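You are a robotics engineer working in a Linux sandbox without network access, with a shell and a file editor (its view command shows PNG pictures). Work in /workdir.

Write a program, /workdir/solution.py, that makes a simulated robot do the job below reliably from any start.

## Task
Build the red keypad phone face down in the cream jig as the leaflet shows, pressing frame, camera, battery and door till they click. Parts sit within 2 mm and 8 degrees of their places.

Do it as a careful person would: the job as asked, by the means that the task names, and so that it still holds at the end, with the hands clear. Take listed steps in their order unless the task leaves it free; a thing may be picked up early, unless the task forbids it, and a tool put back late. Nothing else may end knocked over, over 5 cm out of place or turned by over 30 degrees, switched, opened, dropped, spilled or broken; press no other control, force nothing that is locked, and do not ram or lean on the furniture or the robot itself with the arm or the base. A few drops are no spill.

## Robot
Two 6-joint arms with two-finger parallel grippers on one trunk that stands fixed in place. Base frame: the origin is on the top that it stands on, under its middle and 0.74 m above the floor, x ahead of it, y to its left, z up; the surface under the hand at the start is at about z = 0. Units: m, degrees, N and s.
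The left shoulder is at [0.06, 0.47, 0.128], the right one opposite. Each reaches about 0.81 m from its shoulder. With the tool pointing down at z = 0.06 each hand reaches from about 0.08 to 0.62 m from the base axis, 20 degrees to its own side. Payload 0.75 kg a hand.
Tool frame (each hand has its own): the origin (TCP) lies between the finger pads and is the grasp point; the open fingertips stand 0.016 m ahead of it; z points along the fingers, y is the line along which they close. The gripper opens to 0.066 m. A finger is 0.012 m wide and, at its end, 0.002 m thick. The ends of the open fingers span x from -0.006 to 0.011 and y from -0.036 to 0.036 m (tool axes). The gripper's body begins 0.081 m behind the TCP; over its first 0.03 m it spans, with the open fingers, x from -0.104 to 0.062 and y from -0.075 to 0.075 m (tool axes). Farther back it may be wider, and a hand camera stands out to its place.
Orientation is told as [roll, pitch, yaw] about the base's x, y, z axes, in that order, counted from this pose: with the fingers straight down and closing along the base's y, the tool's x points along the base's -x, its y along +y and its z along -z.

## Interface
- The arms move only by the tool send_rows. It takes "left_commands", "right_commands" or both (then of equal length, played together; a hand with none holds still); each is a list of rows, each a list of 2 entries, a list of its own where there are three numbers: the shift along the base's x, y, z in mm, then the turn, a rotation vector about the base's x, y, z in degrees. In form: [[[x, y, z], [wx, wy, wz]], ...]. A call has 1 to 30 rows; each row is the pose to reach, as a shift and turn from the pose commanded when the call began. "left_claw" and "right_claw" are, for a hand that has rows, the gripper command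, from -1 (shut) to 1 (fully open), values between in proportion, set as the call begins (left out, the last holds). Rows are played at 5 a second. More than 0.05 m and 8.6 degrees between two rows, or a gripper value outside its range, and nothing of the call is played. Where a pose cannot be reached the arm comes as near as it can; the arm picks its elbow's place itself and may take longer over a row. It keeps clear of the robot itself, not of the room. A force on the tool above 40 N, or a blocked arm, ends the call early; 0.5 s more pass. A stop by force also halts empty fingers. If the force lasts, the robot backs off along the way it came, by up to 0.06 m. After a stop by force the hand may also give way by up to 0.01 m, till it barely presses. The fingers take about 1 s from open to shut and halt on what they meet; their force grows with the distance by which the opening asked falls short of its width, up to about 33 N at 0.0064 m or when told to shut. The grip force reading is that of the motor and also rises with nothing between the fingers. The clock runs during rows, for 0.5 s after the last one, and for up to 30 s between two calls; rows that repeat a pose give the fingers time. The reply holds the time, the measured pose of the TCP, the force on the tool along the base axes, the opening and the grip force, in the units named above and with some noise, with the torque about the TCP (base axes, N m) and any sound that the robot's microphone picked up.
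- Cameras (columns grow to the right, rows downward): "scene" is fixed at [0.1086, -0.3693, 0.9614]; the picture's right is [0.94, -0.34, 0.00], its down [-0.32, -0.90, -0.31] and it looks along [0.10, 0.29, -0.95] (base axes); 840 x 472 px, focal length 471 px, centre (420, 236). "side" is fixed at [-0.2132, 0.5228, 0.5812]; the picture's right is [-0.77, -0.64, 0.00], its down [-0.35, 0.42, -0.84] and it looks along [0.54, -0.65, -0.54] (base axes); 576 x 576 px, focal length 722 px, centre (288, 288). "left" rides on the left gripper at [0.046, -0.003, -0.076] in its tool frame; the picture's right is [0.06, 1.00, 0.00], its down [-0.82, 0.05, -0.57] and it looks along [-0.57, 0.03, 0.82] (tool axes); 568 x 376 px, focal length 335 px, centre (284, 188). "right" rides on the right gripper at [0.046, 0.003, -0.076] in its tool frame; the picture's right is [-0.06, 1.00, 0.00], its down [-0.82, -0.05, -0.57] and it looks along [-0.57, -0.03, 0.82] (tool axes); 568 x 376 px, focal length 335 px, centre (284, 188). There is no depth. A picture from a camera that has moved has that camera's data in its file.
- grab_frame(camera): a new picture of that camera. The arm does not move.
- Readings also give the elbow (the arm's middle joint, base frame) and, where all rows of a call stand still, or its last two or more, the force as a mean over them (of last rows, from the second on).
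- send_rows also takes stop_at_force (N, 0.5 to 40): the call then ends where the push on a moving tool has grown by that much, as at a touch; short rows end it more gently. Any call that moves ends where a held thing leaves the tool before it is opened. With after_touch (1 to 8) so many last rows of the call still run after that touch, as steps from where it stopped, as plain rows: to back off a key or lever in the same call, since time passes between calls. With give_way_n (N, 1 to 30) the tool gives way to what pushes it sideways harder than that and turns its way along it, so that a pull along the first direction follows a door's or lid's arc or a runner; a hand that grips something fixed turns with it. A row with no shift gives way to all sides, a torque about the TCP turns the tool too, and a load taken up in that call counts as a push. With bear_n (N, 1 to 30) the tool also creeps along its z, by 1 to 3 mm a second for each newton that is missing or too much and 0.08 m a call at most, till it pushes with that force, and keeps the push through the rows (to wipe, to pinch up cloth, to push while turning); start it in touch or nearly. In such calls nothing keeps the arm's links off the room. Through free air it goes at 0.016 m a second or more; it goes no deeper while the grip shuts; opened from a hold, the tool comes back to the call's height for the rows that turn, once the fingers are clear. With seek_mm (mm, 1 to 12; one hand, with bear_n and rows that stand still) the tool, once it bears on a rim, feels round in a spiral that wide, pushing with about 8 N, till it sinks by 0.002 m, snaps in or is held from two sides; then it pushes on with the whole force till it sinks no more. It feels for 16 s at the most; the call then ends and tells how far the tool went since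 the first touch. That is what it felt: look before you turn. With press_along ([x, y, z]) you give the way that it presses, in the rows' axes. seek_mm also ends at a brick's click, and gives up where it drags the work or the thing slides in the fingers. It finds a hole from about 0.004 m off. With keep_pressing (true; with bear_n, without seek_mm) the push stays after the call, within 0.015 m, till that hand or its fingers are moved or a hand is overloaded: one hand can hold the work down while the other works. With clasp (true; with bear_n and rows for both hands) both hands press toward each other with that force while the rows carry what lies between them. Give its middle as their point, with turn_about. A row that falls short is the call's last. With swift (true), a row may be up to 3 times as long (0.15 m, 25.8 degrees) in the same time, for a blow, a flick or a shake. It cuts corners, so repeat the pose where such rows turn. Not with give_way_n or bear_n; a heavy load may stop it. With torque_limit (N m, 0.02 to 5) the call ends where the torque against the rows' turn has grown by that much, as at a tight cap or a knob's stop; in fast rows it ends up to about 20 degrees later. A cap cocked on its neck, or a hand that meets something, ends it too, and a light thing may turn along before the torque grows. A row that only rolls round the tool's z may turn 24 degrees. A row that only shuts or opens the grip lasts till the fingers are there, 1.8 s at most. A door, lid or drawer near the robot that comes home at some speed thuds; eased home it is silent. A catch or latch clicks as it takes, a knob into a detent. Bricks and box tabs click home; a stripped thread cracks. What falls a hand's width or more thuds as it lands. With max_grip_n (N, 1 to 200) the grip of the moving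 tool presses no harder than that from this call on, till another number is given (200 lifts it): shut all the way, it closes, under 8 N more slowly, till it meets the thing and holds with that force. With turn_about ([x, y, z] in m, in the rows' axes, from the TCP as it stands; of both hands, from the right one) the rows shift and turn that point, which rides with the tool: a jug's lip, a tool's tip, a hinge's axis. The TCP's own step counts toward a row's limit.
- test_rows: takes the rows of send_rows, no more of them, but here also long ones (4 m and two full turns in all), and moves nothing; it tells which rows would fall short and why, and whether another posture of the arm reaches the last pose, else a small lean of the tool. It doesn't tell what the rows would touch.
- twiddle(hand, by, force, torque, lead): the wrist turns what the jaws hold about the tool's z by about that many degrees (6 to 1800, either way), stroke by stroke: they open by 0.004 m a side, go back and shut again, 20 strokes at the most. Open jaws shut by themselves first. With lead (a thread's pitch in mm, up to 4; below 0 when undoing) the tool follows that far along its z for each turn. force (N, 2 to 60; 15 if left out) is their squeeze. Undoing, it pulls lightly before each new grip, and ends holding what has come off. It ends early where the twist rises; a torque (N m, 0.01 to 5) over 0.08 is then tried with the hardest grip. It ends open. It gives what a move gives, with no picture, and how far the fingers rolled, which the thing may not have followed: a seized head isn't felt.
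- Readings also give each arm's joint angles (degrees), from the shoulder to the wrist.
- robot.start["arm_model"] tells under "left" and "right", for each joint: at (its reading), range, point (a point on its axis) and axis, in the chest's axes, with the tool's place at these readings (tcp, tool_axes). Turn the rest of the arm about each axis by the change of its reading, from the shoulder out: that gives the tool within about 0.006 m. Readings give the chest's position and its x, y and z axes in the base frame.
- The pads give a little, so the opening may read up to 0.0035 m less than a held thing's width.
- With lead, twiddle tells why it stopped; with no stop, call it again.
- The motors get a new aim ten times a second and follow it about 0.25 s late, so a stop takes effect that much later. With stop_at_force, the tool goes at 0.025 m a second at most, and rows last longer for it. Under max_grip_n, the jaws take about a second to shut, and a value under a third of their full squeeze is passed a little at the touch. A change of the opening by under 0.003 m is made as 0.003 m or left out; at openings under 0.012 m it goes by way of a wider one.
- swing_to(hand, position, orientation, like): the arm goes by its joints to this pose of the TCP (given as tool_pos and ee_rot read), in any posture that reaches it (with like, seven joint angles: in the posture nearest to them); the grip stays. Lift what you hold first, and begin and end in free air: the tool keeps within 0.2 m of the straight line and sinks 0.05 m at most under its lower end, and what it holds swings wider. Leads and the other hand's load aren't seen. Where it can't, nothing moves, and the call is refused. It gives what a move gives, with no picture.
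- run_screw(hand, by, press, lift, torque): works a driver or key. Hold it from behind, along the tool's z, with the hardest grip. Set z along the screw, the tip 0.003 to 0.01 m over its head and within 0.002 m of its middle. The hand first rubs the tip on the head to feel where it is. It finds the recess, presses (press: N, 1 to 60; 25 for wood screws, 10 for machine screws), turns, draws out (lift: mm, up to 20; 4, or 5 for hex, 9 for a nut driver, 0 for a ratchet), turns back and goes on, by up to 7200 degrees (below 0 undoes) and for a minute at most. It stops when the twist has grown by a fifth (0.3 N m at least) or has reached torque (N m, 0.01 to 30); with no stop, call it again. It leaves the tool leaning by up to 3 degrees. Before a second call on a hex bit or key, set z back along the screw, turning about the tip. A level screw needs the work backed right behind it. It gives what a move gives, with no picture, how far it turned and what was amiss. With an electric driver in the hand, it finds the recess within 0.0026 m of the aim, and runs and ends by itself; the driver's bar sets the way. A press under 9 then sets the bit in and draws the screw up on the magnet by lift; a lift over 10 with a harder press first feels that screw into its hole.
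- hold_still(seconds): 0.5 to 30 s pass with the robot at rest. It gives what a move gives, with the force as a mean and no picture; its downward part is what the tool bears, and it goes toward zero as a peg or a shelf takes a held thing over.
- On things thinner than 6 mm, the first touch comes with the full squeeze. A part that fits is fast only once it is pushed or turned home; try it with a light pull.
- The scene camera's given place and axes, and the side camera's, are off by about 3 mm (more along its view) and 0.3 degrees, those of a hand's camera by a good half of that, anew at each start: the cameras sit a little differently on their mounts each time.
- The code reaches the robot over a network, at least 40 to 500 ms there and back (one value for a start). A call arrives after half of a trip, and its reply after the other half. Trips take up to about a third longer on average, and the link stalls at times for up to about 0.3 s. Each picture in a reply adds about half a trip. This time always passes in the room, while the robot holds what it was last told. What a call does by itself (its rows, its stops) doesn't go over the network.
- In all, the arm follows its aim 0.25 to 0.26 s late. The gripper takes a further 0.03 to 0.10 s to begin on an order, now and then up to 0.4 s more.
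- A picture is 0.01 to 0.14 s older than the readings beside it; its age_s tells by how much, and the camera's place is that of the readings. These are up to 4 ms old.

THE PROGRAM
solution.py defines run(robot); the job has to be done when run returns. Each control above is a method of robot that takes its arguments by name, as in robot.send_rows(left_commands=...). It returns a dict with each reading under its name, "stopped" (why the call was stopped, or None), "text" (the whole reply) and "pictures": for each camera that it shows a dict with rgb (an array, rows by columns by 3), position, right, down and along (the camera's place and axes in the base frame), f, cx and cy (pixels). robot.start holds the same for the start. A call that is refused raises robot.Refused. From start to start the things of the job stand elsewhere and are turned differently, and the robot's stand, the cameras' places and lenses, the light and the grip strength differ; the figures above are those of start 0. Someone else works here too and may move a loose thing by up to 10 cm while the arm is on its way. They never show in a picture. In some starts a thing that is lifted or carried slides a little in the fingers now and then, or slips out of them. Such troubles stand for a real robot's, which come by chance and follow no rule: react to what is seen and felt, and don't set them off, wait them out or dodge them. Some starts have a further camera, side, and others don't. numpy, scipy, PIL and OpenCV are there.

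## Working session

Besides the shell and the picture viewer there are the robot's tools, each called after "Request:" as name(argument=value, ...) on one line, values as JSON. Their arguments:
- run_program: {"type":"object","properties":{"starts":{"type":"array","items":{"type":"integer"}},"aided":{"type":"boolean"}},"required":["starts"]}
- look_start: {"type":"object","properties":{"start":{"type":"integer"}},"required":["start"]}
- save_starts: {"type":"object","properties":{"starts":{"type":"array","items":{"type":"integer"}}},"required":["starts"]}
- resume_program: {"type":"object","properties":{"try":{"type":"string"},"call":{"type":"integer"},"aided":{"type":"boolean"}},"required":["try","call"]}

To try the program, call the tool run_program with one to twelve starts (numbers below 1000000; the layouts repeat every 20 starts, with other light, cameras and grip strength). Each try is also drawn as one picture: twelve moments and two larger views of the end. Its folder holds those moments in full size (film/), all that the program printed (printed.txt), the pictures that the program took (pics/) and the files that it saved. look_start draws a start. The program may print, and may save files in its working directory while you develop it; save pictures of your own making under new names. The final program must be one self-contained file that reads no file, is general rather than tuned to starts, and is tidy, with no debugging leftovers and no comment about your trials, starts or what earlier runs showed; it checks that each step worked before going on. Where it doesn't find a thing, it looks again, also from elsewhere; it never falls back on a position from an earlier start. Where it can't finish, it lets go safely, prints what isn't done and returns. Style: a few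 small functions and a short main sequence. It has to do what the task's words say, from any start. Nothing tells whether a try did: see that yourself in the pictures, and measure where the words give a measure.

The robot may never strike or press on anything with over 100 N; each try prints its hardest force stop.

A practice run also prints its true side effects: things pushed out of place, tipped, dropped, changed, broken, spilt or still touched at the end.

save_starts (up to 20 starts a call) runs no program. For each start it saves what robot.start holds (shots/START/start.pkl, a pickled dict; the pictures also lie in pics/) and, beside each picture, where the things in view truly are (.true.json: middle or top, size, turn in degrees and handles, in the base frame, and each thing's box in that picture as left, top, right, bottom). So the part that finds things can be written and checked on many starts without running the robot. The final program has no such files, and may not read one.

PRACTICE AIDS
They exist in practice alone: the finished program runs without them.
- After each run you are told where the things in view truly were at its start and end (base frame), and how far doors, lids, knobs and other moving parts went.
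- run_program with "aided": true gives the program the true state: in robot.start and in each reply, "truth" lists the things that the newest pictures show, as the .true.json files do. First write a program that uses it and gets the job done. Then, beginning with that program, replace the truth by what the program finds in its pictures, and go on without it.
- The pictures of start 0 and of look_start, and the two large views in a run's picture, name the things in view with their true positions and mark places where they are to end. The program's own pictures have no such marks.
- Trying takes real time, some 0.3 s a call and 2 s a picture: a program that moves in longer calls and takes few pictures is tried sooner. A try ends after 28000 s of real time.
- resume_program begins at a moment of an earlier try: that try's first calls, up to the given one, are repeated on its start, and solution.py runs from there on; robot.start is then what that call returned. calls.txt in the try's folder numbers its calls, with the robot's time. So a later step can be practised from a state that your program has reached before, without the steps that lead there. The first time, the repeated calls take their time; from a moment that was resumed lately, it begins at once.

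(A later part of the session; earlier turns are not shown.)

```bash
cd /workdir; cat src/b_vision.py src/c_parts.py
```

```text
# ---------------------------------------------------------------- seeing

def camera_pose(picture):
    axes = np.transpose([picture["right"], picture["down"], picture["along"]])
    return pose(1000 * np.array(picture["position"]), Rotation.from_matrix(axes).as_matrix())


class View:
    """A picture, the pose of its camera, and the pixels in which nothing is in the way."""

    def __init__(self, picture):
        self.image = cv2.GaussianBlur(np.asarray(picture["rgb"], "f4") / 255, (0, 0), .5)
        self.focal, self.centre = picture["f"], np.array([picture["cx"], picture["cy"]]) - .5
        self.pose = camera_pose(picture)
        self.clear = np.zeros(self.image.shape[:2], "f4")
        self.clear[3:-3, 3:-3] = 1

    def pixels(self, seen):
        """Pixels of points that are given in the camera's axes."""
        return seen[..., :2] / np.maximum(seen[..., 2:], 1) * self.focal + self.centre

    def without(self, *bodies):
        """This view, blind to what lies behind convex bodies given by their corners."""
        view = copy.copy(self)
        view.clear = self.clear.copy()
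        for corners in bodies:
            outline = cv2.convexHull(np.int32(np.round(self.pixels(carry(inv(self.pose), corners)))))
            cv2.fillConvexPoly(view.clear, outline, 0)
            cv2.polylines(view.clear, [outline], True, 0, 5)
        return view


def lookup(image, pixels, how=cv2.INTER_CUBIC):
    return cv2.remap(image, np.float32(pixels), None, how)


def facing(edges, eye):
    """The edge points as they show from a place: a side that faces it shows its foot."""
    near = (eye[0] - edges[:, 0]) * edges[:, 5] > (eye[1] - edges[:, 1]) * edges[:, 4]
    return np.c_[edges[:, :2], np.where(near, edges[:, 3], edges[:, 2])]


def trace(view, edges, T, reach):
    """Looks across each edge of a thing at T, in the camera's axes, for its colour change.

    Gives the offsets in pixels, their slopes with the thing's pose, and which are shown and found."""
    points = facing(edges, inv(T)[:3, 3])
    seen = carry(T, points)
    at = view.pixels(seen)
    along = view.pixels(carry(T, points + .1 * edges[:, 4:7])) - at
    along /= norm(along)[:, None] + 1e-9
    across = along[:, ::-1] * (-1, 1)
    steps = np.arange(-reach - 1, reach + 1.01, .25)
    strip = at[:, None] + across[:, None] * steps[:, None]
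    colours = sum(lookup(view.image, strip + k * along[:, None]) for k in (-.8, 0, .8)) / 3
    level = np.einsum("nsc,nc->ns", colours, edges[:, 7:])
    rise = level[:, 4:] - level[:, :-4]
    a, b, c, steps = rise[:, :-2], rise[:, 1:-1], rise[:, 2:], steps[3:-3]
    merit = b * (b >= a) * (b > c) * np.exp(-(steps / reach) ** 2)
    best = np.arange(len(edges)), merit.argmax(1)
    offset = steps[best[1]] + np.clip((a - c)[best] / (2 * (a - 2 * b + c)[best] - 1e-9), -.5, .5) / 4
    shown = (lookup(view.clear, at[None], cv2.INTER_LINEAR)[0] > .99) & (seen[:, 2] > 20)
    slope = np.c_[across * view.focal, -np.sum(across * (at - view.centre), 1)] / seen[:, 2:] @ T[:3, :3]
    return offset, np.c_[slope, np.cross(points, slope) * RAD], shown, shown & (merit[best] > .015)


def local_gap(A, B):
    return gap(inv(B) @ A, np.eye(4))


class Sighting:
    """The pose of a thing in one view, fitted to its edges from a guess with a known spread."""

    def __init__(self, view, edges, guess, spread, reaches=(4, 3, 2, 1.5, 1.5)):
        start = T = inv(view.pose) @ guess
        prior = np.diag(1. / np.square(spread))
        for reach in reaches:
            offset, slope, shown, found = trace(view, edges, T, reach)
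            step = np.zeros(6)
            for _ in range(5):
                weight = found / (1 + ((offset - slope @ step) / max(.5, .3 * reach)) ** 2) ** 2 * 4
                firm, pull = slope.T * weight @ slope, slope.T * weight @ offset
                step = np.linalg.solve(firm + prior, pull - prior @ local_gap(T, start))
            T = T @ nudge(step)
        self.seen, self.pose = T, view.pose @ T
        self.shown = shown.mean()
        self.score = np.sum(found & (abs(offset - slope @ step) < .7)) / max(shown.sum(), 16)
        ray = inv(T)[:3, 3] / np.ptp(edges[:, :2], axis=0).max()
        doubt = np.diag([.13, .13, .13, .08, .08, .04]) ** 2
        doubt[:3, :3] += np.outer(ray, ray) * .2 ** 2
        soften = np.linalg.inv(np.eye(6) + firm @ doubt)
        self.firm, self.pull = soften @ firm, soften @ (pull - firm @ step)


def adjust(sightings, predict, spread):
    """The unknowns, each about 0 within its spread, with which predict() best gives the sightings."""
    def misses(x):
        return np.array([local_gap(T, s.seen) for T, s in zip(predict(x), sightings)])

    x, prior = np.zeros(len(spread)), np.diag(1. / np.square(spread))
    for _ in range(4):
        miss = misses(x)
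        slopes = np.stack([(misses(x + d) - miss) / .01 for d in .01 * np.eye(len(x))], -1)
        firm = prior + sum(J.T @ s.firm @ J for J, s in zip(slopes, sightings))
        pull = sum(J.T @ (s.pull - s.firm @ m) for J, m, s in zip(slopes, miss, sightings))
        x = x + np.linalg.solve(firm, pull - prior @ x)
    return x


def search(view, edges, near, radius, sweep=360):
    """Slides and turns a thing's edges over the level of the pose near; gives the best score and pose."""
    size, level = norm(edges[:, :2]).max(), np.median(edges[:, 2])
    eye = (inv(near) @ view.pose)[:3, 3]
    cell = max(norm(eye) / view.focal, size / 45, radius / 250)
    count, rim = int(radius / cell), int(1.3 * size / cell) + 4
    axis = cell * np.arange(-count - rim, count + rim + 1)
    ground = np.stack([*np.meshgrid(axis, axis), np.full((len(axis),) * 2, level)], -1)
    at = view.pixels(carry(inv(view.pose) @ near, ground))
    blur = .5 * cell * view.focal / norm(eye)
    plan, clear = lookup(cv2.GaussianBlur(view.image, (0, 0), blur), at), lookup(view.clear, at, cv2.INTER_LINEAR)

    @functools.cache
    def response(change, way):
        shade = plan @ np.float32(change)
        gx, gy = cv2.Sobel(shade, -1, 1, 0, scale=1 / 8), cv2.Sobel(shade, -1, 0, 1, scale=1 / 8)
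        steep = np.hypot(gx, gy) + 1e-6
        agree = (gx * float(np.cos(way * np.pi / 8)) + gy * float(np.sin(way * np.pi / 8))) / steep
        return cv2.GaussianBlur(agree * agree * agree * steep / (steep + .015) * clear, (0, 0), .6)

    edges, side, best = edges[::len(edges) // 250 + 1], 2 * count + 1, (-1, near)
    turns = int(sweep * RAD * size / cell / 1.5) + 1
    for yaw in sweep * ((np.arange(turns) + .5) / turns - .5):
        points = carry(flat(yaw=yaw), facing(edges, carry(flat(yaw=-yaw), eye)))
        points += (eye - points) * (level - points[:, 2:]) / (eye[2] - points[:, 2:])
        ways = np.round((np.arctan2(-edges[:, 4], edges[:, 5]) + yaw * RAD) * 8 / np.pi) % 16
        total = np.zeros((side, side), "f4")
        for (u, v), way, change in zip(np.int32(np.round(points[:, :2] / cell)) + rim, ways, edges[:, 7:]):
            total += response(tuple(change), way)[v:v + side, u:u + side]
        _, top, _, (u, v) = cv2.minMaxLoc(total)
        if top / len(edges) > best[0]:
            best = top / len(edges), near @ flat(cell * (u - count), cell * (v - count), 0, yaw)
    return best


# ---------------------------------------------------------------- the kit
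# A thing's origin is the middle of its underside (the jig's: of its top); x points to the phone's top end.

class Thing:
    def __init__(self, name, size, edges, period=360):
        self.name, self.size, self.edges, self.period = name, np.array(size, float), np.vstack(edges), period
        self.pose = None        # where it was last seen
        self.built = None       # its pose on the jig, once it is in

    def corners(self, T):
        return carry(T, np.array(list(itertools.product((-.5, .5), (-.5, .5), (0, 1)))) * self.size)

    def goes(self, base, seat, tips, grip=9, click=False):
        """Its seat on another thing; how high the fingertips hold it, and how hard."""
        self.base, self.seat, self.tips, self.grip, self.click = base, flat(*seat), tips, grip, click
        return self


def board_outline(z=1):
    corners = [(-44, -21.4), (47.5, -21.4), (47.5, -16), (53, -16), (53, 16), (47.5, 16), (47.5, 21.4),
               (-44, 21.4), (-44, 16), (-53, 16), (-53, -16), (-44, -16)]
    return [line((*a, z), (*b, z), (1, -1, 0), 0) for a, b in zip(corners, corners[1:] + corners[:1])]


def kit():
    """The jig, and the parts in the leaflet's order."""
    three, gold_edge = (-1, 0, 1), (-1, -.8, -.2)
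    jig = Thing("jig", (146, 70, 4), [
        panel(0, 0, 0, 146, 70, (-1, -.6, -.3), 5.2),
        *(disc(67.5 * i, 29 * j, 1, 2.85, (1, 0, -1), count=12) for i in (-1, 1) for j in (-1, 1))], 180)
    housing = Thing("front housing", (112, 48, 5), [
        panel(0, 0, 3, 112, 48, FROM_RED, 5.5, 0), panel(21.9, 0, 1.2, 37.9, 30.9, TO_RED),
        *(panel(7.7 * i - 37.6, 11.35 * j, 1.2, 6.3, 10, TO_RED, 1.5) for i in range(5) for j in three)])
    display = Thing("display", (41, 34, 2.7), [
        panel(0, 0, 2.7, 41, 34, DARKER, 1.5, 0), line((-19, -9.1, 2.7), (-9, -9.1, 2.7), (0, .5, 1)),
        line((-7.9, -8, 2.7), (-7.9, 8, 2.7), (0, .5, 1)), line((-9, 9.1, 2.7), (-19, 9.1, 2.7), (0, .5, 1))])
    keymat = Thing("keymat", (40, 36.2, 2.7), [
        panel(0, 0, 2.7, 40, 36.2, DARKER, 2), disc(14.6, 0, 3.1, 5, (1, 1, .5)),
        *(disc(7.7 * i - 15.6, 11.35 * j, 3.1, 1.3, LIGHTER, count=6) for i in range(4) for j in three)])
    microphone = Thing("microphone", (8, 8, 3), [
        panel(0, 0, 3, 8, 8, FROM_BLUE, 1.2, 0), disc(0, 0, 3, 2.2, (-1, -.2, 1), count=12)], 90)
    earpiece = Thing("earpiece", (7, 12, 3), [
        panel(0, 0, 3, 7, 12, (1, .7, .3), 1.2, 0), panel(0, 0, 3, 4.4, 8.3, gold_edge)], 180)
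    board = Thing("circuit board", (106, 42.8, 2.4), [
        *board_outline(), panel(22, 0, 2.3, 28, 38, DARKER), panel(-19, 0, 1.9, 14, 16, (0, 1, 0), foot=1),
        panel(-49.5, 0, 2.4, 5.9, 7.9, DARKER)])
    frame = Thing("middle frame", (112, 48, 7), [
        panel(0, 0, 5, 112, 48, LIGHTER, 5.5, 0), panel(0, 0, 6.4, 30.4, 20.2, DARKER, 2),
        *(panel(3 * i - 5, 2.53 * j, 5.2, 3.3, 1.5, gold_edge, .3) for i in (-1, 1) for j in three),
        *(disc(27.1, 10 + 3.6 * j, 8.6, 1, gold_edge, count=4) for j in three)])
    camera = Thing("camera", (9, 9, 5), [
        panel(0, 0, 3.9, 9, 9, (1, .5, -.3), .8, 0), disc(0, 0, 6, 1.7, (0, 0, -1), count=12)], 90)
    motor = Thing("vibration motor", (10, 10, 3), [
        disc(0, 0, 3, 4.9, (-.5, -.8, -1), count=20), disc(0, 0, 3, 3.35, (-.2, 0, 1))], 0)
    speaker = Thing("loudspeaker", (17.8, 17.8, 4.5), [
        disc(0, 0, 4.2, 8.9, (1, .7, .3), 0, 28), disc(0, 0, 4.6, 6, DARKER, count=24)], 0)
    sim = Thing("SIM card", (25, 15, .8), [
        panel(0, 0, .8, 25, 15, FROM_GOLD, 2.9, 0), panel(-8.56, 0, .8, 5, 13, FROM_BLUE)])
    battery = Thing("battery", (53, 34, 4.6), [
        panel(-2.3, 0, 4.6, 48.4, 34, DARKER), line((26.5, -16, 4.6), (26.5, 3, 4.6), (1, .6, 0), 0),
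        *(panel(25.1, 9.5 + 3.5 * j, 4.6, 3.25, 2.35, gold_edge, .4) for j in three)])
    door = Thing("battery door", (112, 48, 7.5), [
        panel(0, 0, 5.8, 112, 48, FROM_RED, 5.5, 0), disc(42.4, 0, 7.6, 4.9, (0, -1, -1)),
        disc(42.4, 0, 7.6, 3.7, LIGHTER), *(panel(3 * i - 48.4, -9, 7.7, 1.3, 12, TO_RED, .3) for i in range(5))])
    return jig, [
        housing.goes(jig, (0, 0, 0), 1, 14),
        display.goes(housing, (21.9, 0, 1.2), 1.3),
        keymat.goes(housing, (-22.2, 0, 1.2), 1.3, 6),
        microphone.goes(housing, (-49, 0, 1.2), 1.3),
        earpiece.goes(housing, (49.2, 0, 1.2), 1.3),
        board.goes(housing, (0, 0, 4.5), -.8),
        frame.goes(housing, (0, 0, 3), 2, 16, click=True),
        camera.goes(frame, (42.3, 0, 5), 2, click=True),
        motor.goes(frame, (-41.5, 12.1, 5), 1.3),
        speaker.goes(frame, (-41.5, -9.1, 5), 2),
        sim.goes(frame, (0, 0, 5), -.5, 5),
        battery.goes(frame, (0, 0, 6.4), 2.5, 14, click=True),
        door.goes(frame, (0, 0, 5), 2.5, 14, click=True)]
```

```bash
cd /workdir; cat src/d_arm.py
```

```text
# ---------------------------------------------------------------- an arm
# The hand's origin lies between the ends of the fingers.  With the fingers straight down its z is up,
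# they close along its y, and its camera rides on the -x side.

HAND = pose((3.4, 0, 16), np.diag([-1., 1, -1]))
JOINTS = [0, 1, 3, 4, 5, 6]
OPEN, CRUISE = 66, 50
BLADE = np.array([(-4.85, -.1, 0), (4.85, -.1, 0), (30, 6.9, 69), (-4.85, 2, 0), (-14.5, 22.9, 48)])
KNUCKLE = np.array([(-16, 9, 46), (-16, 60, 46), (33, 6, 66), (33, 60, 66)])
BULK = np.array([(x, y, z) for x, w, z in ((0, 38, 0), (-62, 75, 97), (107, 75, 97)) for y in (-w, w)])


def finger(points, opening, side):
    return (points + (0, opening / 2, 0)) * (1, side, 1)


def finger_edges(opening):
    rows = []
    for side in (1, -1):
        toe, heel, root, corner, ridge = finger(BLADE, opening, side)
        for a, b, count in ((toe, heel, 10), (heel, .7 * root + .3 * heel, 20), (.6 * ridge + .4 * corner, corner, 14)):
            rows.append(line(*(a, b)[::side], LIGHTER, count=count)[1:-1])
    return np.vstack(rows)


def intrusion(T):
    """How far a hand at T reaches toward the pole in the robot's middle and the leaflet at the back."""
    points = carry(T, np.vstack([BULK, (BULK[2:] + BULK[[3, 5, 2, 4]]) / 2]))
    return max(0, np.max(70 - norm(points[:, :2]))) * 3 + max(0, np.max(points[:, 0] - 440 - .45 * points[:, 2]))


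class Arm:
    """Joint angles are as the motors read them.  error holds what the six joints, the camera's mount
    (shift and turn) and the lean of the arm's foot are off by."""

    def __init__(self, robot, side):
        self.robot, self.side, self.sign = robot, side, 1 if side == "left" else -1
        model, chest = robot.start["arm_model"][side], np.array(robot.start["chest position"])
        self.q = self.home = np.array(model["at"])[JOINTS]
        self.limits = np.array(model["range"])[JOINTS].T
        self.points = 1000 * (np.array(model["point"])[JOINTS] + chest)
        self.axes = np.array(model["axis"])[JOINTS]
        self.axes /= norm(self.axes)[:, None]
        turn = Rotation.from_matrix(np.transpose(model["tool_axes"])).as_matrix()
        self.end = pose(1000 * (model["tcp"] + chest), turn) @ HAND
        self.mount = inv(self.end) @ camera_pose(robot.start["pictures"][side])
        self.error = np.zeros(14)
        # How far the command lies from a joint that turns down (row 0) or up (row 1), for its load.
        self.play = np.array([[-.27, -1.55, -.95, -.08, -.15, -.25], [.27, -.42, -.2, .15, .15, .25]])
        self.read(robot.start)
        self.command = self.q + self.play.mean(0) * self.load(self.q)

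    def chain(self, q):
        """The hand's pose at these joint angles, and its shift and turn for a degree of each."""
        T, points, axes = np.eye(4), [], []
        for point, axis, angle in zip(self.points, self.axes, q - self.home):
            points.append(carry(T, point))
            axes.append(T[:3, :3] @ axis)
            turn = cv2.Rodrigues(axis * angle * RAD)[0]
            T = T @ pose(point - turn @ point, turn)
        T = T @ self.end
        return T, np.c_[np.cross(axes, T[:3, 3] - points) * RAD, axes].T

    def invert(self, T, q):
        for _ in range(30):
            now, J = self.chain(q)
            miss = gap(T, now)
            if abs(miss).max() < .002:
                break
            step = np.linalg.solve(J.T @ J + .003 * np.eye(6), J.T @ miss)
            q = np.clip(q + step * min(1, 20 / abs(step).max()), *self.limits)
        return q

    def foot(self, error):
        return nudge((*self.points[0], *error[12:], 0)) @ pose(-self.points[0])

    def hand_at(self, q, error=None):
        error = self.error if error is None else error
        return self.foot(error) @ self.chain(q + error[:6])[0]

    def camera_at(self, q, error):
        return self.hand_at(q, error) @ self.mount @ nudge(error[6:12])

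    @property
    def hand(self):
        return self.hand_at(self.q)

    def bearing(self, place):
        return np.arctan2(*(place[:2] - self.points[0, :2])[::-1]) / RAD

    def joints(self, T):
        """The joint angles for a pose of the hand, or None where it is out of easy reach."""
        bearing, T = self.bearing(T[:3, 3]), inv(self.foot(self.error)) @ T
        q = self.invert(T, np.array([-self.sign * bearing, 10, 90, 0, 80, self.sign * wrap(heading(T) - bearing)]))
        fits = norm(gap(T, self.chain(q)[0])) < .1 and 25 < q[2] < 160 and 15 < q[4] < 121 and abs(q[5]) < 165
        return q - self.error[:6] if fits else None

    def load(self, q):
        upper = self.points[2] - self.points[1]
        elbow = 306 * np.sin(np.arctan2(norm(upper[:2]), upper[2]) + (q[1] - self.home[1]) * RAD)
        reach = norm(self.hand_at(q)[:2, 3] - self.points[0, :2])
        return np.array([1, max(reach, 200) / 400, np.clip((reach - elbow) / 300, .6, 1.1), 1, 1, 1])

    def read(self, reply):
        self.reply, key = reply, self.side + "_"
        turn = Rotation.from_euler("xyz", reply[key + "ee_rot"], degrees=True).as_matrix() @ HAND[:3, :3]
        T = pose(1000 * np.array(reply[key + "tool_pos"]), turn) @ HAND
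        self.q = self.invert(T, np.array(reply[key + "joint angles"])[JOINTS])
        self.opening = 1000 * reply[key + "gripper_width"]

    def send(self, path, opening=None, **options):
        """Plays hand poses, as the motors would read them.  Gives the reason if the robot stopped early."""
        if opening is not None:
            options[self.side + "_claw"] = float(np.clip(2 * opening / OPEN - 1, -1, 1))
        for first in range(0, len(path), 30):
            part, start = path[first:first + 30], self.chain(self.command)[0] @ inv(HAND)
            rows = [gap(T @ inv(HAND), start).reshape(2, 3).tolist() for T in part]
            self.read(self.robot.send_rows(**{self.side + "_commands": rows}, **options))
            if self.reply["stopped"]:
                self.command = self.q
                return self.reply["stopped"]
            self.command = self.invert(part[-1], self.q)

    def leg(self, start, end, pace):
        """Poses between two sets of joint angles, eased at both ends and never sagging below the line."""
        low, high = self.chain(start)[0][2, 3], self.chain(end)[0][2, 3]
        for count in itertools.count(1):
            shares = np.cumsum(np.minimum(np.minimum(np.arange(count) + 1, count - np.arange(count)), 2.5))
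            path = [self.chain(start)[0]]
            for share in shares / shares[-1]:
                T = self.chain(start + share * (end - start))[0]
                path.append(raised(T, max(0, low + share * (high - low) - T[2, 3])))
            steps = np.array([gap(a, b) for a, b in zip(path, path[1:])])
            if norm(steps[:, :3]).max() < pace and norm(steps[:, 3:]).max() < 8:
                return path[1:]

    def drive(self, *waypoints, pace=40, rest=0, opening=None):
        """Goes through sets of joint angles, leading each joint by what friction and weight hold it back."""
        path, q, command = [], self.q, self.command
        for goal in waypoints:
            lead = np.where(goal > q, self.play[1], self.play[0]) * self.load(goal)
            aim = np.where(abs(goal - q) > .012, goal + lead, command)
            path += self.leg(command, aim, pace)
            q, command = goal, aim
        return self.send(path + path[-1:] * rest, opening)

    def travel(self, goal, opening=None):
        """Up, over and down to a pose of the hand."""
        ends = [self.hand, goal]
        if norm(gap(*ends)[:2]) > 15 or norm(gap(*ends)[3:]) > 10:
            ends = [raised(T, CRUISE - T[2, 3]) for T in ends if T[2, 3] < CRUISE - 3] + [goal]
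        else:
            ends = [goal]
        if self.joints(goal) is None:
            raise Trouble("a place is out of the %s arm's reach" % self.side)
        return self.drive(*(q for q in map(self.joints, ends) if q is not None), rest=1, opening=opening)

    def approach(self, goal, height, within=.3, tries=6):
        """Creeps to a height over a pose of the hand, learning each joint's play.  The wrist is set for
        the pose itself and then left alone, since it sticks and slips.  Gives the miss that remains."""
        aim = self.invert(inv(self.foot(self.error)) @ goal, self.q + self.error[:6]) - self.error[:6]
        place = raised(goal, height)[:3, 3]
        for _ in range(tries):
            q, before = aim.copy(), self.q
            near = abs(aim - before)[3:] < (.4, .6, .3)
            if near.all() and np.all(abs(place - self.hand[:3, 3]) < np.multiply(within, (1, 1, 1.3))):
                break
            q[3:] = np.where(near, before[3:], aim[3:])
            for _ in range(3):
                q[:3] += np.linalg.solve(self.chain(q)[1][:3, :3], place - self.hand_at(q)[:3, 3])
            if self.drive(q, pace=5):
                break
            self.learn(before, q)
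        return self.hand[:3, 3] - place

    def learn(self, before, goal):
        lead = (self.command - self.q) / self.load(self.q)
        for joint in np.flatnonzero(abs(goal - before) > .012):
            up = int(goal[joint] > before[joint])
            if joint < 3 or abs(self.q - before)[joint] < .1:
                self.play[up, joint] = lead[joint]

    def fingers(self, opening, **options):
        return self.send([self.chain(self.command)[0]], opening, **options)

    def look(self):
        view = View(self.robot.grab_frame(camera=self.side)["pictures"][self.side])
        self.q = self.invert(view.pose @ inv(self.mount), self.q)
        view.pose = self.camera_at(self.q, self.error)
        hidden = [carry(self.hand, finger(body, self.opening, side)) for body in (BLADE, KNUCKLE) for side in (1, -1)]
        view.bare = view.without()
        return view.without(*hidden)

    def vantage(self, place, distance, yaw=0, pitch=0, roll=0):
        """The hand's pose from which its camera looks at a place; yaw counts from the arm's bearing."""
        turn = Rotation.from_euler("xyz", (roll, pitch, self.bearing(place) + yaw), degrees=True).as_matrix()
        return pose(place, turn) @ pose(-carry(self.mount, (0, 0, distance)))

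    def park(self):
        """Draws back beside its own shoulder, and there sets the robot's command to the one kept here."""
        self.travel(flat(250, 390 * self.sign, 190, -20 * self.sign), OPEN)
        T = self.chain(self.command)[0]
        with contextlib.suppress(self.robot.Refused):
            self.read(self.robot.swing_to(
                hand=self.side, position=((T @ inv(HAND))[:3, 3] / 1000).tolist(),
                orientation=Rotation.from_matrix(T[:3, :3]).as_euler("xyz", degrees=True).tolist()))
```

```bash
cd /workdir; cat src/e_task.py; cat dev/hooks.py dev/mk.py dev/x2.py dev/off.py dev/lib.py
```

```text
# ---------------------------------------------------------------- finding things

REST, TABLE, JIG_TOP = 16, 0, 11
SPOTS = [flat(x, y) for x in (140, 270, 400) for y in range(-380, 300, 150)]
JIG_VIEWS = [(180, 0, 0, 0), (150, 60, 0, 0), (150, -60, 0, 0), (220, 0, -22, 0), (170, 0, 0, 25),
             (170, 0, 0, -25), (150, 0, 22, 0), (140, 125, 5, 0), (140, -125, 5, 0), (135, 0, 0, 0)]


def level(T, z=None):
    return flat(T[0, 3], T[1, 3], T[2, 3] if z is None else z, heading(T))


def calibrate(arm, jig):
    """Learns the arm's and its camera's errors, and the jig's pose, from views of the jig and the fingers."""
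    angles, jigs, tips = [], [], []
    spread = np.r_[[4] * 6, [2] * 3, [.25] * 3, .5, .5, 8, 8, .3, .02, .02, 2]
    arm.jig = jig.pose

    def predict(x):
        return [inv(arm.camera_at(q, x[:14])) @ jig.pose @ nudge(x[14:]) for q in angles] + \
               [inv(arm.mount @ nudge(x[6:12]))] * len(tips)

    for stance in JIG_VIEWS:
        goal = arm.vantage(arm.jig[:3, 3], *stance)
        if arm.joints(goal) is None or intrusion(goal):
            continue
        arm.travel(goal, OPEN)
        view = arm.look()
        tries = []
        for tilt in itertools.product((0, -4, 4), repeat=2):
            _, guess = search(view, jig.edges, arm.jig @ nudge((0, 0, 0, *tilt, 0)), 50, 24)
            tries.append(Sighting(view, jig.edges, guess, (9, 9, 9, 5, 5, 5), (9, 7, 5, 4, 3, 2, 1.5, 1.5)))
            if tries[-1].score > .85:
                break
        best = max(tries, key=lambda s: s.score)
        if best.score > .7 and best.shown > .4:
            angles.append(arm.q)
            jigs.append(best)
        tip = Sighting(view.bare, finger_edges(arm.opening), arm.hand, (3, 3, 3, .4, .4, .4), (12, 8, 5, 3, 2, 1.5))
        tips += [tip] if tip.score > .7 else []
        if jigs:
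            x = adjust(jigs + tips, predict, spread)
            arm.error, arm.jig = x[:14], jig.pose @ nudge(x[14:])
    if len(jigs) < 4:
        raise Trouble("the %s hand does not see the jig well enough" % arm.side)


class Bench:
    """The two arms, the jig and the parts."""

    def __init__(self, robot):
        self.robot, self.arms, self.busy = robot, [Arm(robot, "left"), Arm(robot, "right")], None
        self.jig, self.parts = kit()
        self.jig.built, self.edges = np.eye(4), self.jig.edges

    def use(self, arm):
        """Lets one arm work at a time."""
        if self.busy not in (None, arm):
            self.busy.park()
        self.busy = arm
        return arm

    def overview(self):
        self.use(None)
        return View(self.robot.grab_frame(camera="scene")["pictures"]["scene"])

    def survey(self):
        """Gives the jig and the larger parts a first place from the scene camera."""
        for arm in self.arms:
            arm.park()
        view = self.overview()
        for thing in [self.jig] + sorted(self.parts, key=lambda p: -p.size[0]):
            if thing.size[0] > 20:
                score, T = spot(view, thing, flat(290, -40, 0, -90), 340)
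                if score > .3:
                    thing.pose, view = T, view.without(thing.corners(T))
        if self.jig.pose is None:
            raise Trouble("the jig is not to be seen")
        self.jig.pose = level(self.jig.pose, JIG_TOP)

    def nearest(self, T):
        return sorted(self.arms, key=lambda arm: norm(arm.points[0, :2] - T[:2, 3]))

    def view_of(self, T, distance, stances, arms=None):
        """A hand's view of a place, from the first stance that is in reach and clear of the room."""
        options = [(intrusion(goal) + k, arm, goal) for arm in arms or self.nearest(T)[:1]
                   for k, stance in enumerate(stances) for goal in [arm.vantage(T[:3, 3], distance, *stance)]
                   if arm.joints(goal) is not None]
        if not options:
            return None
        _, arm, goal = min(options, key=lambda option: option[0])
        self.use(arm).travel(goal, OPEN)
        return arm.look()

    def leads(self, part):
        """Poses at which a part may lie: where it was last seen, then the best of ever more views."""
        if part.pose is not None:
            yield part.pose
        known = [p.pose for p in self.parts[::-1] if p.pose is not None and p.built is None and p.size[0] < 30]
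        around = part.pose if part.pose is not None else known[0] if known else self.jig.pose
        for place in [around, None] + sorted(SPOTS, key=lambda T: norm(gap(T, around)[:2])):
            if place is None:
                view, place, radius = self.overview(), flat(290, -40), 340
            else:
                view, radius = self.view_of(place, 240, [(0, 25), (0, 10), (0, -5), (40, 10), (-40, 10)]), 170
            if view:
                score, T = spot(view, part, flat(*place[:2, 3], 0, heading(around)), radius)
                if score > .35:
                    yield T

    def grasp(self, part, T):
        """The best arm for a part at T, and its hand's pose on the part."""
        seat, options = self.jig.pose @ part.base.built @ part.seat, []
        for arm, turn, lean in itertools.product(self.arms, (0, 180), (0, -3, 3, -6, 6, -9, 9, -12, 12, -15, 15)):
            hold = flat(0, 0, part.tips, turn) @ nudge((0, 0, 0, 0, lean, 0))
            qs = [arm.joints(raised(end @ hold, 25)) for end in (T, seat)]
            if all(q is not None and q[2] > 30 for q in qs):
                cost = 4 * abs(lean) + intrusion(T @ hold) + sum(abs(q[5]) / 20 + abs(q[2] - 85) / 10 for q in qs)
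                options.append((cost, arm, hold))
        if not options:
            raise Trouble("the %s is out of reach" % part.name)
        return min(options, key=lambda option: option[0])[1:]

    def locate(self, part):
        """Finds a part from two sides, and ends with the open hand over it."""
        for lead in self.leads(part):
            arm, hold = self.grasp(part, lead)
            yaw = wrap(heading(lead @ hold) - arm.bearing(lead[:3, 3]))
            stances = [(yaw + k * np.sign(yaw), 0) for k in (-70, 70, -45, 45)] + [(0, -15)]
            first = self.view_of(lead, 135, stances, [arm])
            one = first and recognise(first, part, lead, 45)
            if not one:
                continue
            part.pose = level(one.pose)
            other, hold = self.grasp(part, part.pose)
            if other is not arm:
                continue
            arm.travel(raised(part.pose @ hold, 22), min(OPEN, part.size[1] + 16))
            second = arm.look()
            two = recognise(second, part, part.pose, 20, 20)
            if two:
                x = adjust([one, two], lambda x: [inv(v.pose) @ part.pose @ nudge(x) for v in (first, second)],
                           (20, 20, 20, .5, .5, 10))
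                part.pose = level(part.pose @ nudge(x))
                return arm, hold
        raise Trouble("the %s is not to be found" % part.name)

    def pick(self, part):
        arm, hold = self.locate(part)
        goal = part.pose @ hold
        arm.approach(goal, 6, .5)
        arm.approach(goal, 0)
        arm.fingers(0, max_grip_n=part.grip)
        hold = inv(arm.hand) @ part.pose
        hold[1, 3] = 0
        arm.drive(arm.joints(raised(arm.hand, 12)), pace=8)
        return arm, hold

    def place(self, arm, part, hold):
        seat = arm.jig @ part.base.built @ part.seat
        arm.travel(raised(seat @ inv(hold), 12))
        view = arm.look()
        held = Sighting(view, part.edges, arm.hand @ hold, (1.5, 1, .3, 1, 1, 3), (6, 4, 3, 2, 1.5, 1.5))
        hold = inv(arm.hand) @ held.pose
        base = Sighting(view.without(part.corners(held.pose)), self.edges, arm.jig, (.4, .4, .2, .1, .1, .15))
        goal = base.pose @ part.base.built @ part.seat @ inv(hold)
        arm.approach(goal, 4.5)
        arm.approach(goal, max(0, 2.2 - part.tips) if part.base is not self.jig else 0.3, tries=3)
        arm.fingers(part.size[1] + 7)
        arm.drive(arm.joints(raised(arm.hand, 22)), pace=10, rest=1)

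    def inspect(self, arm, part):
        arm.fingers(OPEN)
        view = arm.look()
        base = Sighting(view.without(part.corners(arm.jig @ part.base.built @ part.seat)), self.edges, arm.jig,
                        (.4, .4, .2, .1, .1, .15))
        seen = Sighting(view, part.edges, base.pose @ part.base.built @ part.seat, (2, 2, .5, 1, 1, 4), (8, 6, 4, 3, 2, 1.5))
        part.built = level(inv(base.pose) @ seen.pose, (part.base.built @ part.seat)[2, 3])
        covered = np.all(abs(carry(inv(part.built), self.edges[:, :3])[:, :2]) < part.size[:2] / 2 + 1, 1)
        self.edges = np.vstack([self.edges[~covered], moved(part.edges, part.built)])

    def fit(self, part):
        arm, hold = self.pick(part)
        self.place(arm, part, hold)
        self.inspect(arm, part)


def spot(view, thing, near, radius):
    """The best match of a thing in a wide view, on a rest or on the table."""
    return max((search(view, thing.edges, level(near, z), radius, thing.period) for z in (REST, TABLE)),
               key=lambda match: match[0])


def recognise(view, part, near, radius, sweep=360):
    """A good sighting of a part close to a pose, or None."""
    for z in (near[2, 3], REST, TABLE, JIG_TOP - 2):
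        _, guess = search(view, part.edges, level(near, z), radius, min(sweep, part.period))
        seen = Sighting(view, part.edges, guess, (3, 3, 2, 1, 1, 4))
        if seen.score > .6 and seen.shown > .3:
            return seen


def run(robot):
    bench = Bench(robot)
    bench.survey()
    for arm in bench.arms[::-1]:
        calibrate(bench.use(arm), bench.jig)
    for part in bench.parts:
        bench.fit(part)
    bench.use(None)


# ======== dev hooks
import pickle, time, os, traceback
np.set_printoptions(precision=2, suppress=True, linewidth=200)
NM={'display':'display module','keymat':'rubber keymat','circuit board':'keypad circuit board','camera':'camera module','SIM card':'sim card','battery':'keypad battery'}
class Spy:
    def __init__(s, robot):
        s.r, s.start, s.Refused, s.n, s.truth, s.t = robot, robot.start, robot.Refused, 0, {}, 0
        s.f = open('calls.pkl', 'wb'); pickle.dump(('start', {}, robot.start), s.f)
    def __getattr__(s, name):
        def call(**kw):
            try: r = getattr(s.r, name)(**kw)
            except s.Refused as e:
                s.n += 1; print('   REFUSED', name, e); pickle.dump((name, kw, None), s.f); raise
            s.n += 1; s.t = r.get('t', s.t); pickle.dump((name, kw, r), s.f); s.f.flush()
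            for t in r.get('truth') or []: s.truth[t['name']] = t
            extra = [l for l in r['text'].split('\n') if not l.startswith(('t:', 'left', 'right', 'chest', 'stops so far')) and l.strip()]
            if name != 'grab_frame' and (extra or r['stopped']): print('   ! #%d' % s.n, name, r['stopped'], extra)
            return r
        return call
SPY = None; VIEWS = []; VERB = 1
def p6(T): return np.r_[T[:3, 3], Rotation.from_matrix(T[:3, :3]).as_euler('xyz', degrees=True)]
def tr(name):
    t = SPY.truth.get(NM.get(name, name))
    return t and np.r_[np.array(t['centre'][:2]) * 1000, np.array(t['foot_top_z']) * 1000, t['yaw']].round(1)
def after(owner, name, fn):
    old = owner[name] if isinstance(owner, dict) else getattr(owner, name)
    def new(*a, **k):
        n0 = SPY.n; r = old(*a, **k); fn(r, n0, *a, **k); return r
    if isinstance(owner, dict): owner[name] = new
    else: setattr(owner, name, new)
def _s(r, n0, s, view, edges, guess, *a, **k):
    if VERB > 1: print('     sight n%d score %.2f shown %.2f' % (len(edges), s.score, s.shown), local_gap(s.pose, guess))
after(Sighting, '__init__', _s)
after(Arm, 'approach', lambda r, n0, s, goal, h, *a, **k: print('   approach %.1f: %d calls, miss' % (h, SPY.n - n0), r, 'turn', gap(s.hand, goal)[3:]))
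after(Arm, 'look', lambda r, n0, s: VIEWS.append((SPY.n, s.side, s.q.copy(), s.opening, r.pose)))
after(globals(), 'calibrate', lambda r, n0, arm, jig: print('cal', arm.side, arm.error, p6(arm.jig), 't', SPY.t))
after(Bench, 'locate', lambda r, n0, s, p: print(' located #%d' % SPY.n, p.name, r[0].side, p6(p.pose)[[0, 1, 2, 5]], 'true', tr(p.name), 'hold', p6(r[1])[[4, 5]]))
after(Bench, 'pick', lambda r, n0, s, p: r and print(' picked #%d' % SPY.n, 'width %.1f' % r[0].opening, 'force', r[0].reply[r[0].side + '_grasp_force'], 'hold', p6(r[1])))
def _f(r, n0, s, p):
    print('FIT #%d t%.0f' % (SPY.n, SPY.t), p.name, p6(inv(p.base.built @ p.seat) @ p.built)[[0, 1, 5]], 'true', tr(p.name)); save(s)
after(Bench, 'fit', _f)
def save(b):
    r = b.robot; b.robot = None
    for a in b.arms: a.robot = None
    import io
    st = dict(arms=[dict(a.__dict__) for a in b.arms], busy=b.busy and b.busy.side, edges=b.edges, things=[(t.pose, t.built) for t in [b.jig] + b.parts])
    pickle.dump(st, open('state_%d.pkl' % (SPY.n + BASE), 'wb')); b.robot = r
    for a in b.arms: a.robot = r
def restore(robot, path):
    st = pickle.load(open(path, 'rb')); b = Bench.__new__(Bench); b.robot = robot; b.jig, b.parts = kit(); b.edges = st['edges']; b.arms = []
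    for d in st['arms']:
        a = Arm.__new__(Arm); a.__dict__.update(d); a.robot = robot; b.arms.append(a)
    b.busy = {a.side: a for a in b.arms}.get(st['busy'])
    for t, (T, B) in zip([b.jig] + b.parts, st['things']): t.pose, t.built = T, B
    return b
BASE = 0; final_run = run; main = None
def run(robot):
    global SPY
    SPY = Spy(robot); t0 = time.time()
    try: (main or final_run)(SPY)
    except Exception: print(traceback.format_exc()[-1200:])
    pickle.dump(VIEWS, open('views.pkl', 'wb')); print('calls', SPY.n, 'sim', SPY.t, 'real %.0f' % (time.time() - t0), 'cpu %.0f' % time.process_time())
import sys,lib
s=lib.build()
if sys.argv[1:]!=['final']:
    s+=open('/workdir/dev/hooks.py').read()+(open(sys.argv[1]).read() if sys.argv[1:] else '')
open('/workdir/solution.py','w').write(s);compile(s,'s','exec');print(len(s.split('\n')),'lines')
VERB = 1
def main(robot):
    global VERB
    b = Bench(robot); b.survey()
    for arm in b.arms[::-1]: calibrate(b.use(arm), b.jig)
    save(b); VERB = 2
    for p in b.parts[:3]: b.fit(p)
import lib;S=lib.module()
import pickle,numpy as np,cv2,glob,types
from scipy.spatial.transform import Rotation
np.set_printoptions(precision=2,suppress=True,linewidth=200)
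def p6(T): return np.r_[T[:3,3],Rotation.from_matrix(T[:3,:3]).as_euler('xyz',degrees=True)]
def calls(run):
    out=[];f=open(f'/workdir/runs/{run}/calls.pkl','rb')
    while True:
        try: out.append(pickle.load(f))
        except Exception: return out
def views(run): return pickle.load(open(f'/workdir/runs/{run}/views.pkl','rb'))
def state(run,n=None):
    fs=sorted(glob.glob(f'/workdir/runs/{run}/state_*.pkl'),key=lambda f:int(f.split('_')[-1][:-4]))
    st=pickle.load(open(fs[-1] if n is None else f'/workdir/runs/{run}/state_{n}.pkl','rb'));A={}
    for d in st['arms']:
        a=S.Arm.__new__(S.Arm);a.__dict__.update(d);A[a.side]=a
    return A,st
def view(C,rec,arm=None):
    n,side,q,op,T=rec;v=S.View(C[n][2]['pictures'][side]);v.pose=T if arm is None else arm.camera_at(q,arm.error)
    if arm is None: return v
    v.bare=v.without();H=arm.hand_at(q)
    return v.without(*[S.carry(H,S.finger(b,op,s)) for b in(S.BLADE,S.KNUCKLE) for s in(1,-1)])
def bgr(v,g=.8): return np.ascontiguousarray((np.clip(v.image,0,1)**g*255).astype('u1')[:,:,::-1])
def overlay(v,items,box=None,k=2,g=.8):
    a=bgr(v,g);a[v.clear<.5]//=2
    x0,y0,x1,y1=box or (0,0,a.shape[1],a.shape[0]);a=cv2.resize(a[y0:y1,x0:x1],None,fx=k,fy=k,interpolation=cv2.INTER_CUBIC)
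    for edges,T in items:
        Tc=S.inv(v.pose)@T;d,J,sh,ok=S.trace(v,edges,Tc,1.5)
        for u,e,o,s in zip(v.pixels(S.carry(Tc,S.facing(edges,S.inv(Tc)[:3,3]))),d,ok,sh):
            if s: cv2.circle(a,tuple(np.round(((u-(x0,y0)+.5)*k-.5)*16).astype(int).tolist()),14,(0,255,0) if o and abs(e)<.7 else (0,0,255),-1,cv2.LINE_AA,4)
    return a
from mont import mont
import glob,sys,types
def build(pattern='[a-z]_*.py'):
    return ''.join(open(f).read() for f in sorted(glob.glob('/workdir/src/'+pattern)))
def module():
    m=types.ModuleType('S');sys.modules['S']=m;open('/tmp/S.py','w').write(build());exec(compile(build(),'/tmp/S.py','exec'),m.__dict__);return m
```

```bash
cd /workdir; cat dev/x3.py dev/o6.py; ls runs/013_start0; head -c 2500 runs/013_start0/printed.txt; head -30 runs/013_start0/calls.txt | cut -c1-300
```

```text
def main(robot):
    b = Bench(robot); a = b.arms[0]; b.arms[1].park(); a.park()
    f=lambda v:' '.join('%5.2f'%x for x in v)
    def raw(tag, d, n=1, rest=0):
        c = a.command.copy(); r0 = np.array(a.reply['left_joint angles'])[JOINTS]; h0 = a.hand[:3,3]
        P = [a.chain(c + np.array(d) * (k + 1) / n)[0] for k in range(n)]
        a.send(P + P[-1:] * rest); r1 = np.array(a.reply['left_joint angles'])[JOINTS]
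        print(tag, f(d), '|', f(r1 - r0), '|', f(a.command - r1), '|', f(a.hand[:3,3] - h0))
    a.travel(flat(260, 0, 70, -90)); E = np.eye(6)
    raw('centre', a.q + a.play.mean(0) * a.load(a.q) - a.command, 2, 3)
    for k in range(6): raw('tiny', E[0] * .005 * (-1) ** k)
    for k in range(6): raw('w.1 ', E[0] * .1 * (-1) ** k)
    for k in range(4): raw('w.1r', E[0] * .1 * (-1) ** k, 1, 3)
    for k in range(8): raw('s.06', E[1] * .06)
    for k in range(8): raw('e.1 ', E[2] * .1)
    for k in range(10): raw('p.1 ', E[4] * .1)
    for k in range(8): raw('p.1r', -E[4] * .1, 1, 3)
from off import *
def series(run,side):
    C=calls(run);arm=S.Arm(types.SimpleNamespace(start=C[0][2]),side);cmd=None;out=[]
    for n,(name,kw,r) in enumerate(C):
        if r is None or name=='grab_frame': continue
        if name=='swing_to' and kw['hand']==side:
            cmd=S.pose(np.array(kw['position'])*1000,Rotation.from_euler('xyz',kw['orientation'],degrees=True).as_matrix()@S.HAND[:3,:3])
        elif name=='send_rows' and side+'_commands' in kw and cmd is not None:
            p,w=kw[side+'_commands'][-1];cmd=S.pose(cmd[:3,3]+p,Rotation.from_rotvec(w,degrees=True).as_matrix()@cmd[:3,:3])
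        else: continue
        arm.read(r);qc=arm.invert(cmd@S.HAND,arm.q);J=arm.chain(qc)[1]
        out.append((n,cmd.copy(),qc,np.array(r[side+'_joint angles'])[S.JOINTS],J,arm.hand))
    return arm,out
if __name__=='__main__':
    arm,D=series('013_start0','left')
    for n,T,qc,q,J,H in D[19:]:
        print(n,T[:3,3],'rpy',Rotation.from_matrix(T[:3,:3]@S.HAND[:3,:3]).as_euler('xyz',degrees=True),'quat',(Rotation.from_matrix(T[:3,:3]).as_quat()*1000).round(1),'q',q[1:])
calls.pkl
calls.txt
film
film.png
pics
printed.txt
solution.py
views.pkl
centre -0.36 -0.83  0.53  0.11  0.08  0.11 |  0.00  0.00  0.00  0.20  0.10 -0.10 |  0.01 -1.20 -0.58 -0.15 -0.01  0.13 | -0.42 -0.43  0.39
tiny  0.01  0.00  0.00  0.00  0.00  0.00 |  0.00  0.00  0.00  0.00  0.00  0.00 |  0.02 -1.20 -0.58 -0.15 -0.01  0.13 |  0.00  0.00  0.00
tiny -0.01 -0.00 -0.00 -0.00 -0.00 -0.00 |  0.00  0.00  0.00  0.00  0.00  0.00 |  0.01 -1.20 -0.58 -0.15 -0.01  0.13 |  0.00  0.00  0.00
tiny  0.01  0.00  0.00  0.00  0.00  0.00 |  0.00  0.00  0.00  0.00  0.00  0.00 |  0.02 -1.20 -0.58 -0.15 -0.01  0.13 | -0.00  0.00  0.10
tiny -0.01 -0.00 -0.00 -0.00 -0.00 -0.00 |  0.00  0.00  0.00  0.00  0.00  0.00 |  0.01 -1.21 -0.58 -0.15 -0.01  0.13 |  0.00  0.00  0.00
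tiny  0.01  0.00  0.00  0.00  0.00  0.00 |  0.00  0.00  0.00  0.00  0.00  0.00 |  0.02 -1.21 -0.58 -0.15 -0.01  0.13 |  0.00  0.00  0.00
tiny -0.01 -0.00 -0.00 -0.00 -0.00 -0.00 |  0.00  0.00  0.00  0.00  0.00  0.00 |  0.01 -1.21 -0.58 -0.15 -0.01  0.13 | -0.20  0.10  0.00
w.1   0.10  0.00  0.00  0.00  0.00  0.00 |  0.00  0.00  0.00  0.00  0.00  0.00 |  0.11 -1.21 -0.58 -0.15 -0.01  0.13 |  0.00  0.00  0.00
w.1  -0.10 -0.00 -0.00 -0.00 -0.00 -0.00 |  0.00  0.00  0.00  0.00  0.00  0.00 |  0.01 -1.21 -0.58 -0.15 -0.01  0.13 |  0.10  0.00 -0.00
w.1   0.10  0.00  0.00  0.00  0.00  0.00 |  0.00  0.00 -0.10  0.00  0.00  0.00 |  0.11 -1.21 -0.47 -0.15 -0.02  0.13 | -0.00 -0.03  0.09
w.1  -0.10 -0.00 -0.00 -0.00 -0.00 -0.00 |  0.00  0.00  0.10  0.00 -0.10  0.00 |  0.01 -1.21 -0.57 -0.15  0.08  0.13 |  0.00 -0.10 -0.00
w.1   0.10  0.00  0.00  0.00  0.00  0.00 |  0.00  0.00  0.00  0.00  0.00  0.00 |  0.11 -1.21 -0.57 -0.15  0.08  0.13 |  0.00  0.00  0.00
w.1  -0.10 -0.00 -0.00 -0.00 -0.00 -0.00 |  0.00  0.00 -0.10  0.00  0.10  0.00 |  0.01 -1.21 -0.47 -0.15 -0.02  0.13 | -0.00  0.00  0.10
w.1r  0.10  0.00  0.00  0.00  0.00  0.00 |  0.00  0.00  0.00  0.00  0.00  0.00 |  0.11 -1.21 -0.47 -0.15 -0.02  0.13 |  0.00  0.00  0.00
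w.1r -0.10 -0.00 -0.00 -0.00 -0.00 -0.00 |  0.00  0.00  0.10  0.00 -0.10  0.00 |  0.01 -1.21 -0.57 -0.15  0.08  0.13 |  0.10 -0.23 -0.01
w.1r  0.10  0.00  0.00  0.00  0.00  0.00 |  0.00  0.00  0.00  0.00  0.00  0.00 |  0.11 -1.21 -0.57 -0.15  0.08  0.13 | -0.10  0.10 -0.00
w.1r -0.10 -0.00 -0.00 -0.00 -0.00 -0.00 |  0.00  0.00  0.00  0.00  0.10  0.00 |  0.01 -1.21 -0.57 -0.15 -0.02  0.13 |  0.00  0.33  0.01
s.06  0.00  0.06  0.00  0.00  0.00  0.00 |  0.00  0.00  0.00  0.00  0.00  0.00 |  0.01 -1.15 -0.57 -0.15 -0.02  0.13 | -0.00 -0.10  0.10
s.06  0.00  0.06  0.00  0.00  0.1 1.8 s send_rows
2 2.5 s swing_to
3 5.5 s send_rows
4 6.3 s swing_to
5 10.1 s send_rows
6 11.6 s send_rows
7 12.4 s send_rows
8 13.1 s send_rows
9 13.9 s send_rows
10 14.6 s send_rows
11 15.4 s send_rows
12 16.1 s send_rows
13 16.9 s send_rows
14 17.6 s send_rows
15 18.4 s send_rows
16 19.1 s send_rows
17 19.9 s send_rows
18 20.6 s send_rows
19 22.0 s send_rows
20 23.3 s send_rows
21 24.7 s send_rows
22 26.0 s send_rows
23 26.8 s send_rows
24 27.5 s send_rows
25 28.3 s send_rows
26 29.0 s send_rows
27 29.8 s send_rows
28 30.5 s send_rows
29 31.3 s send_rows
30 32.0 s send_rows
```

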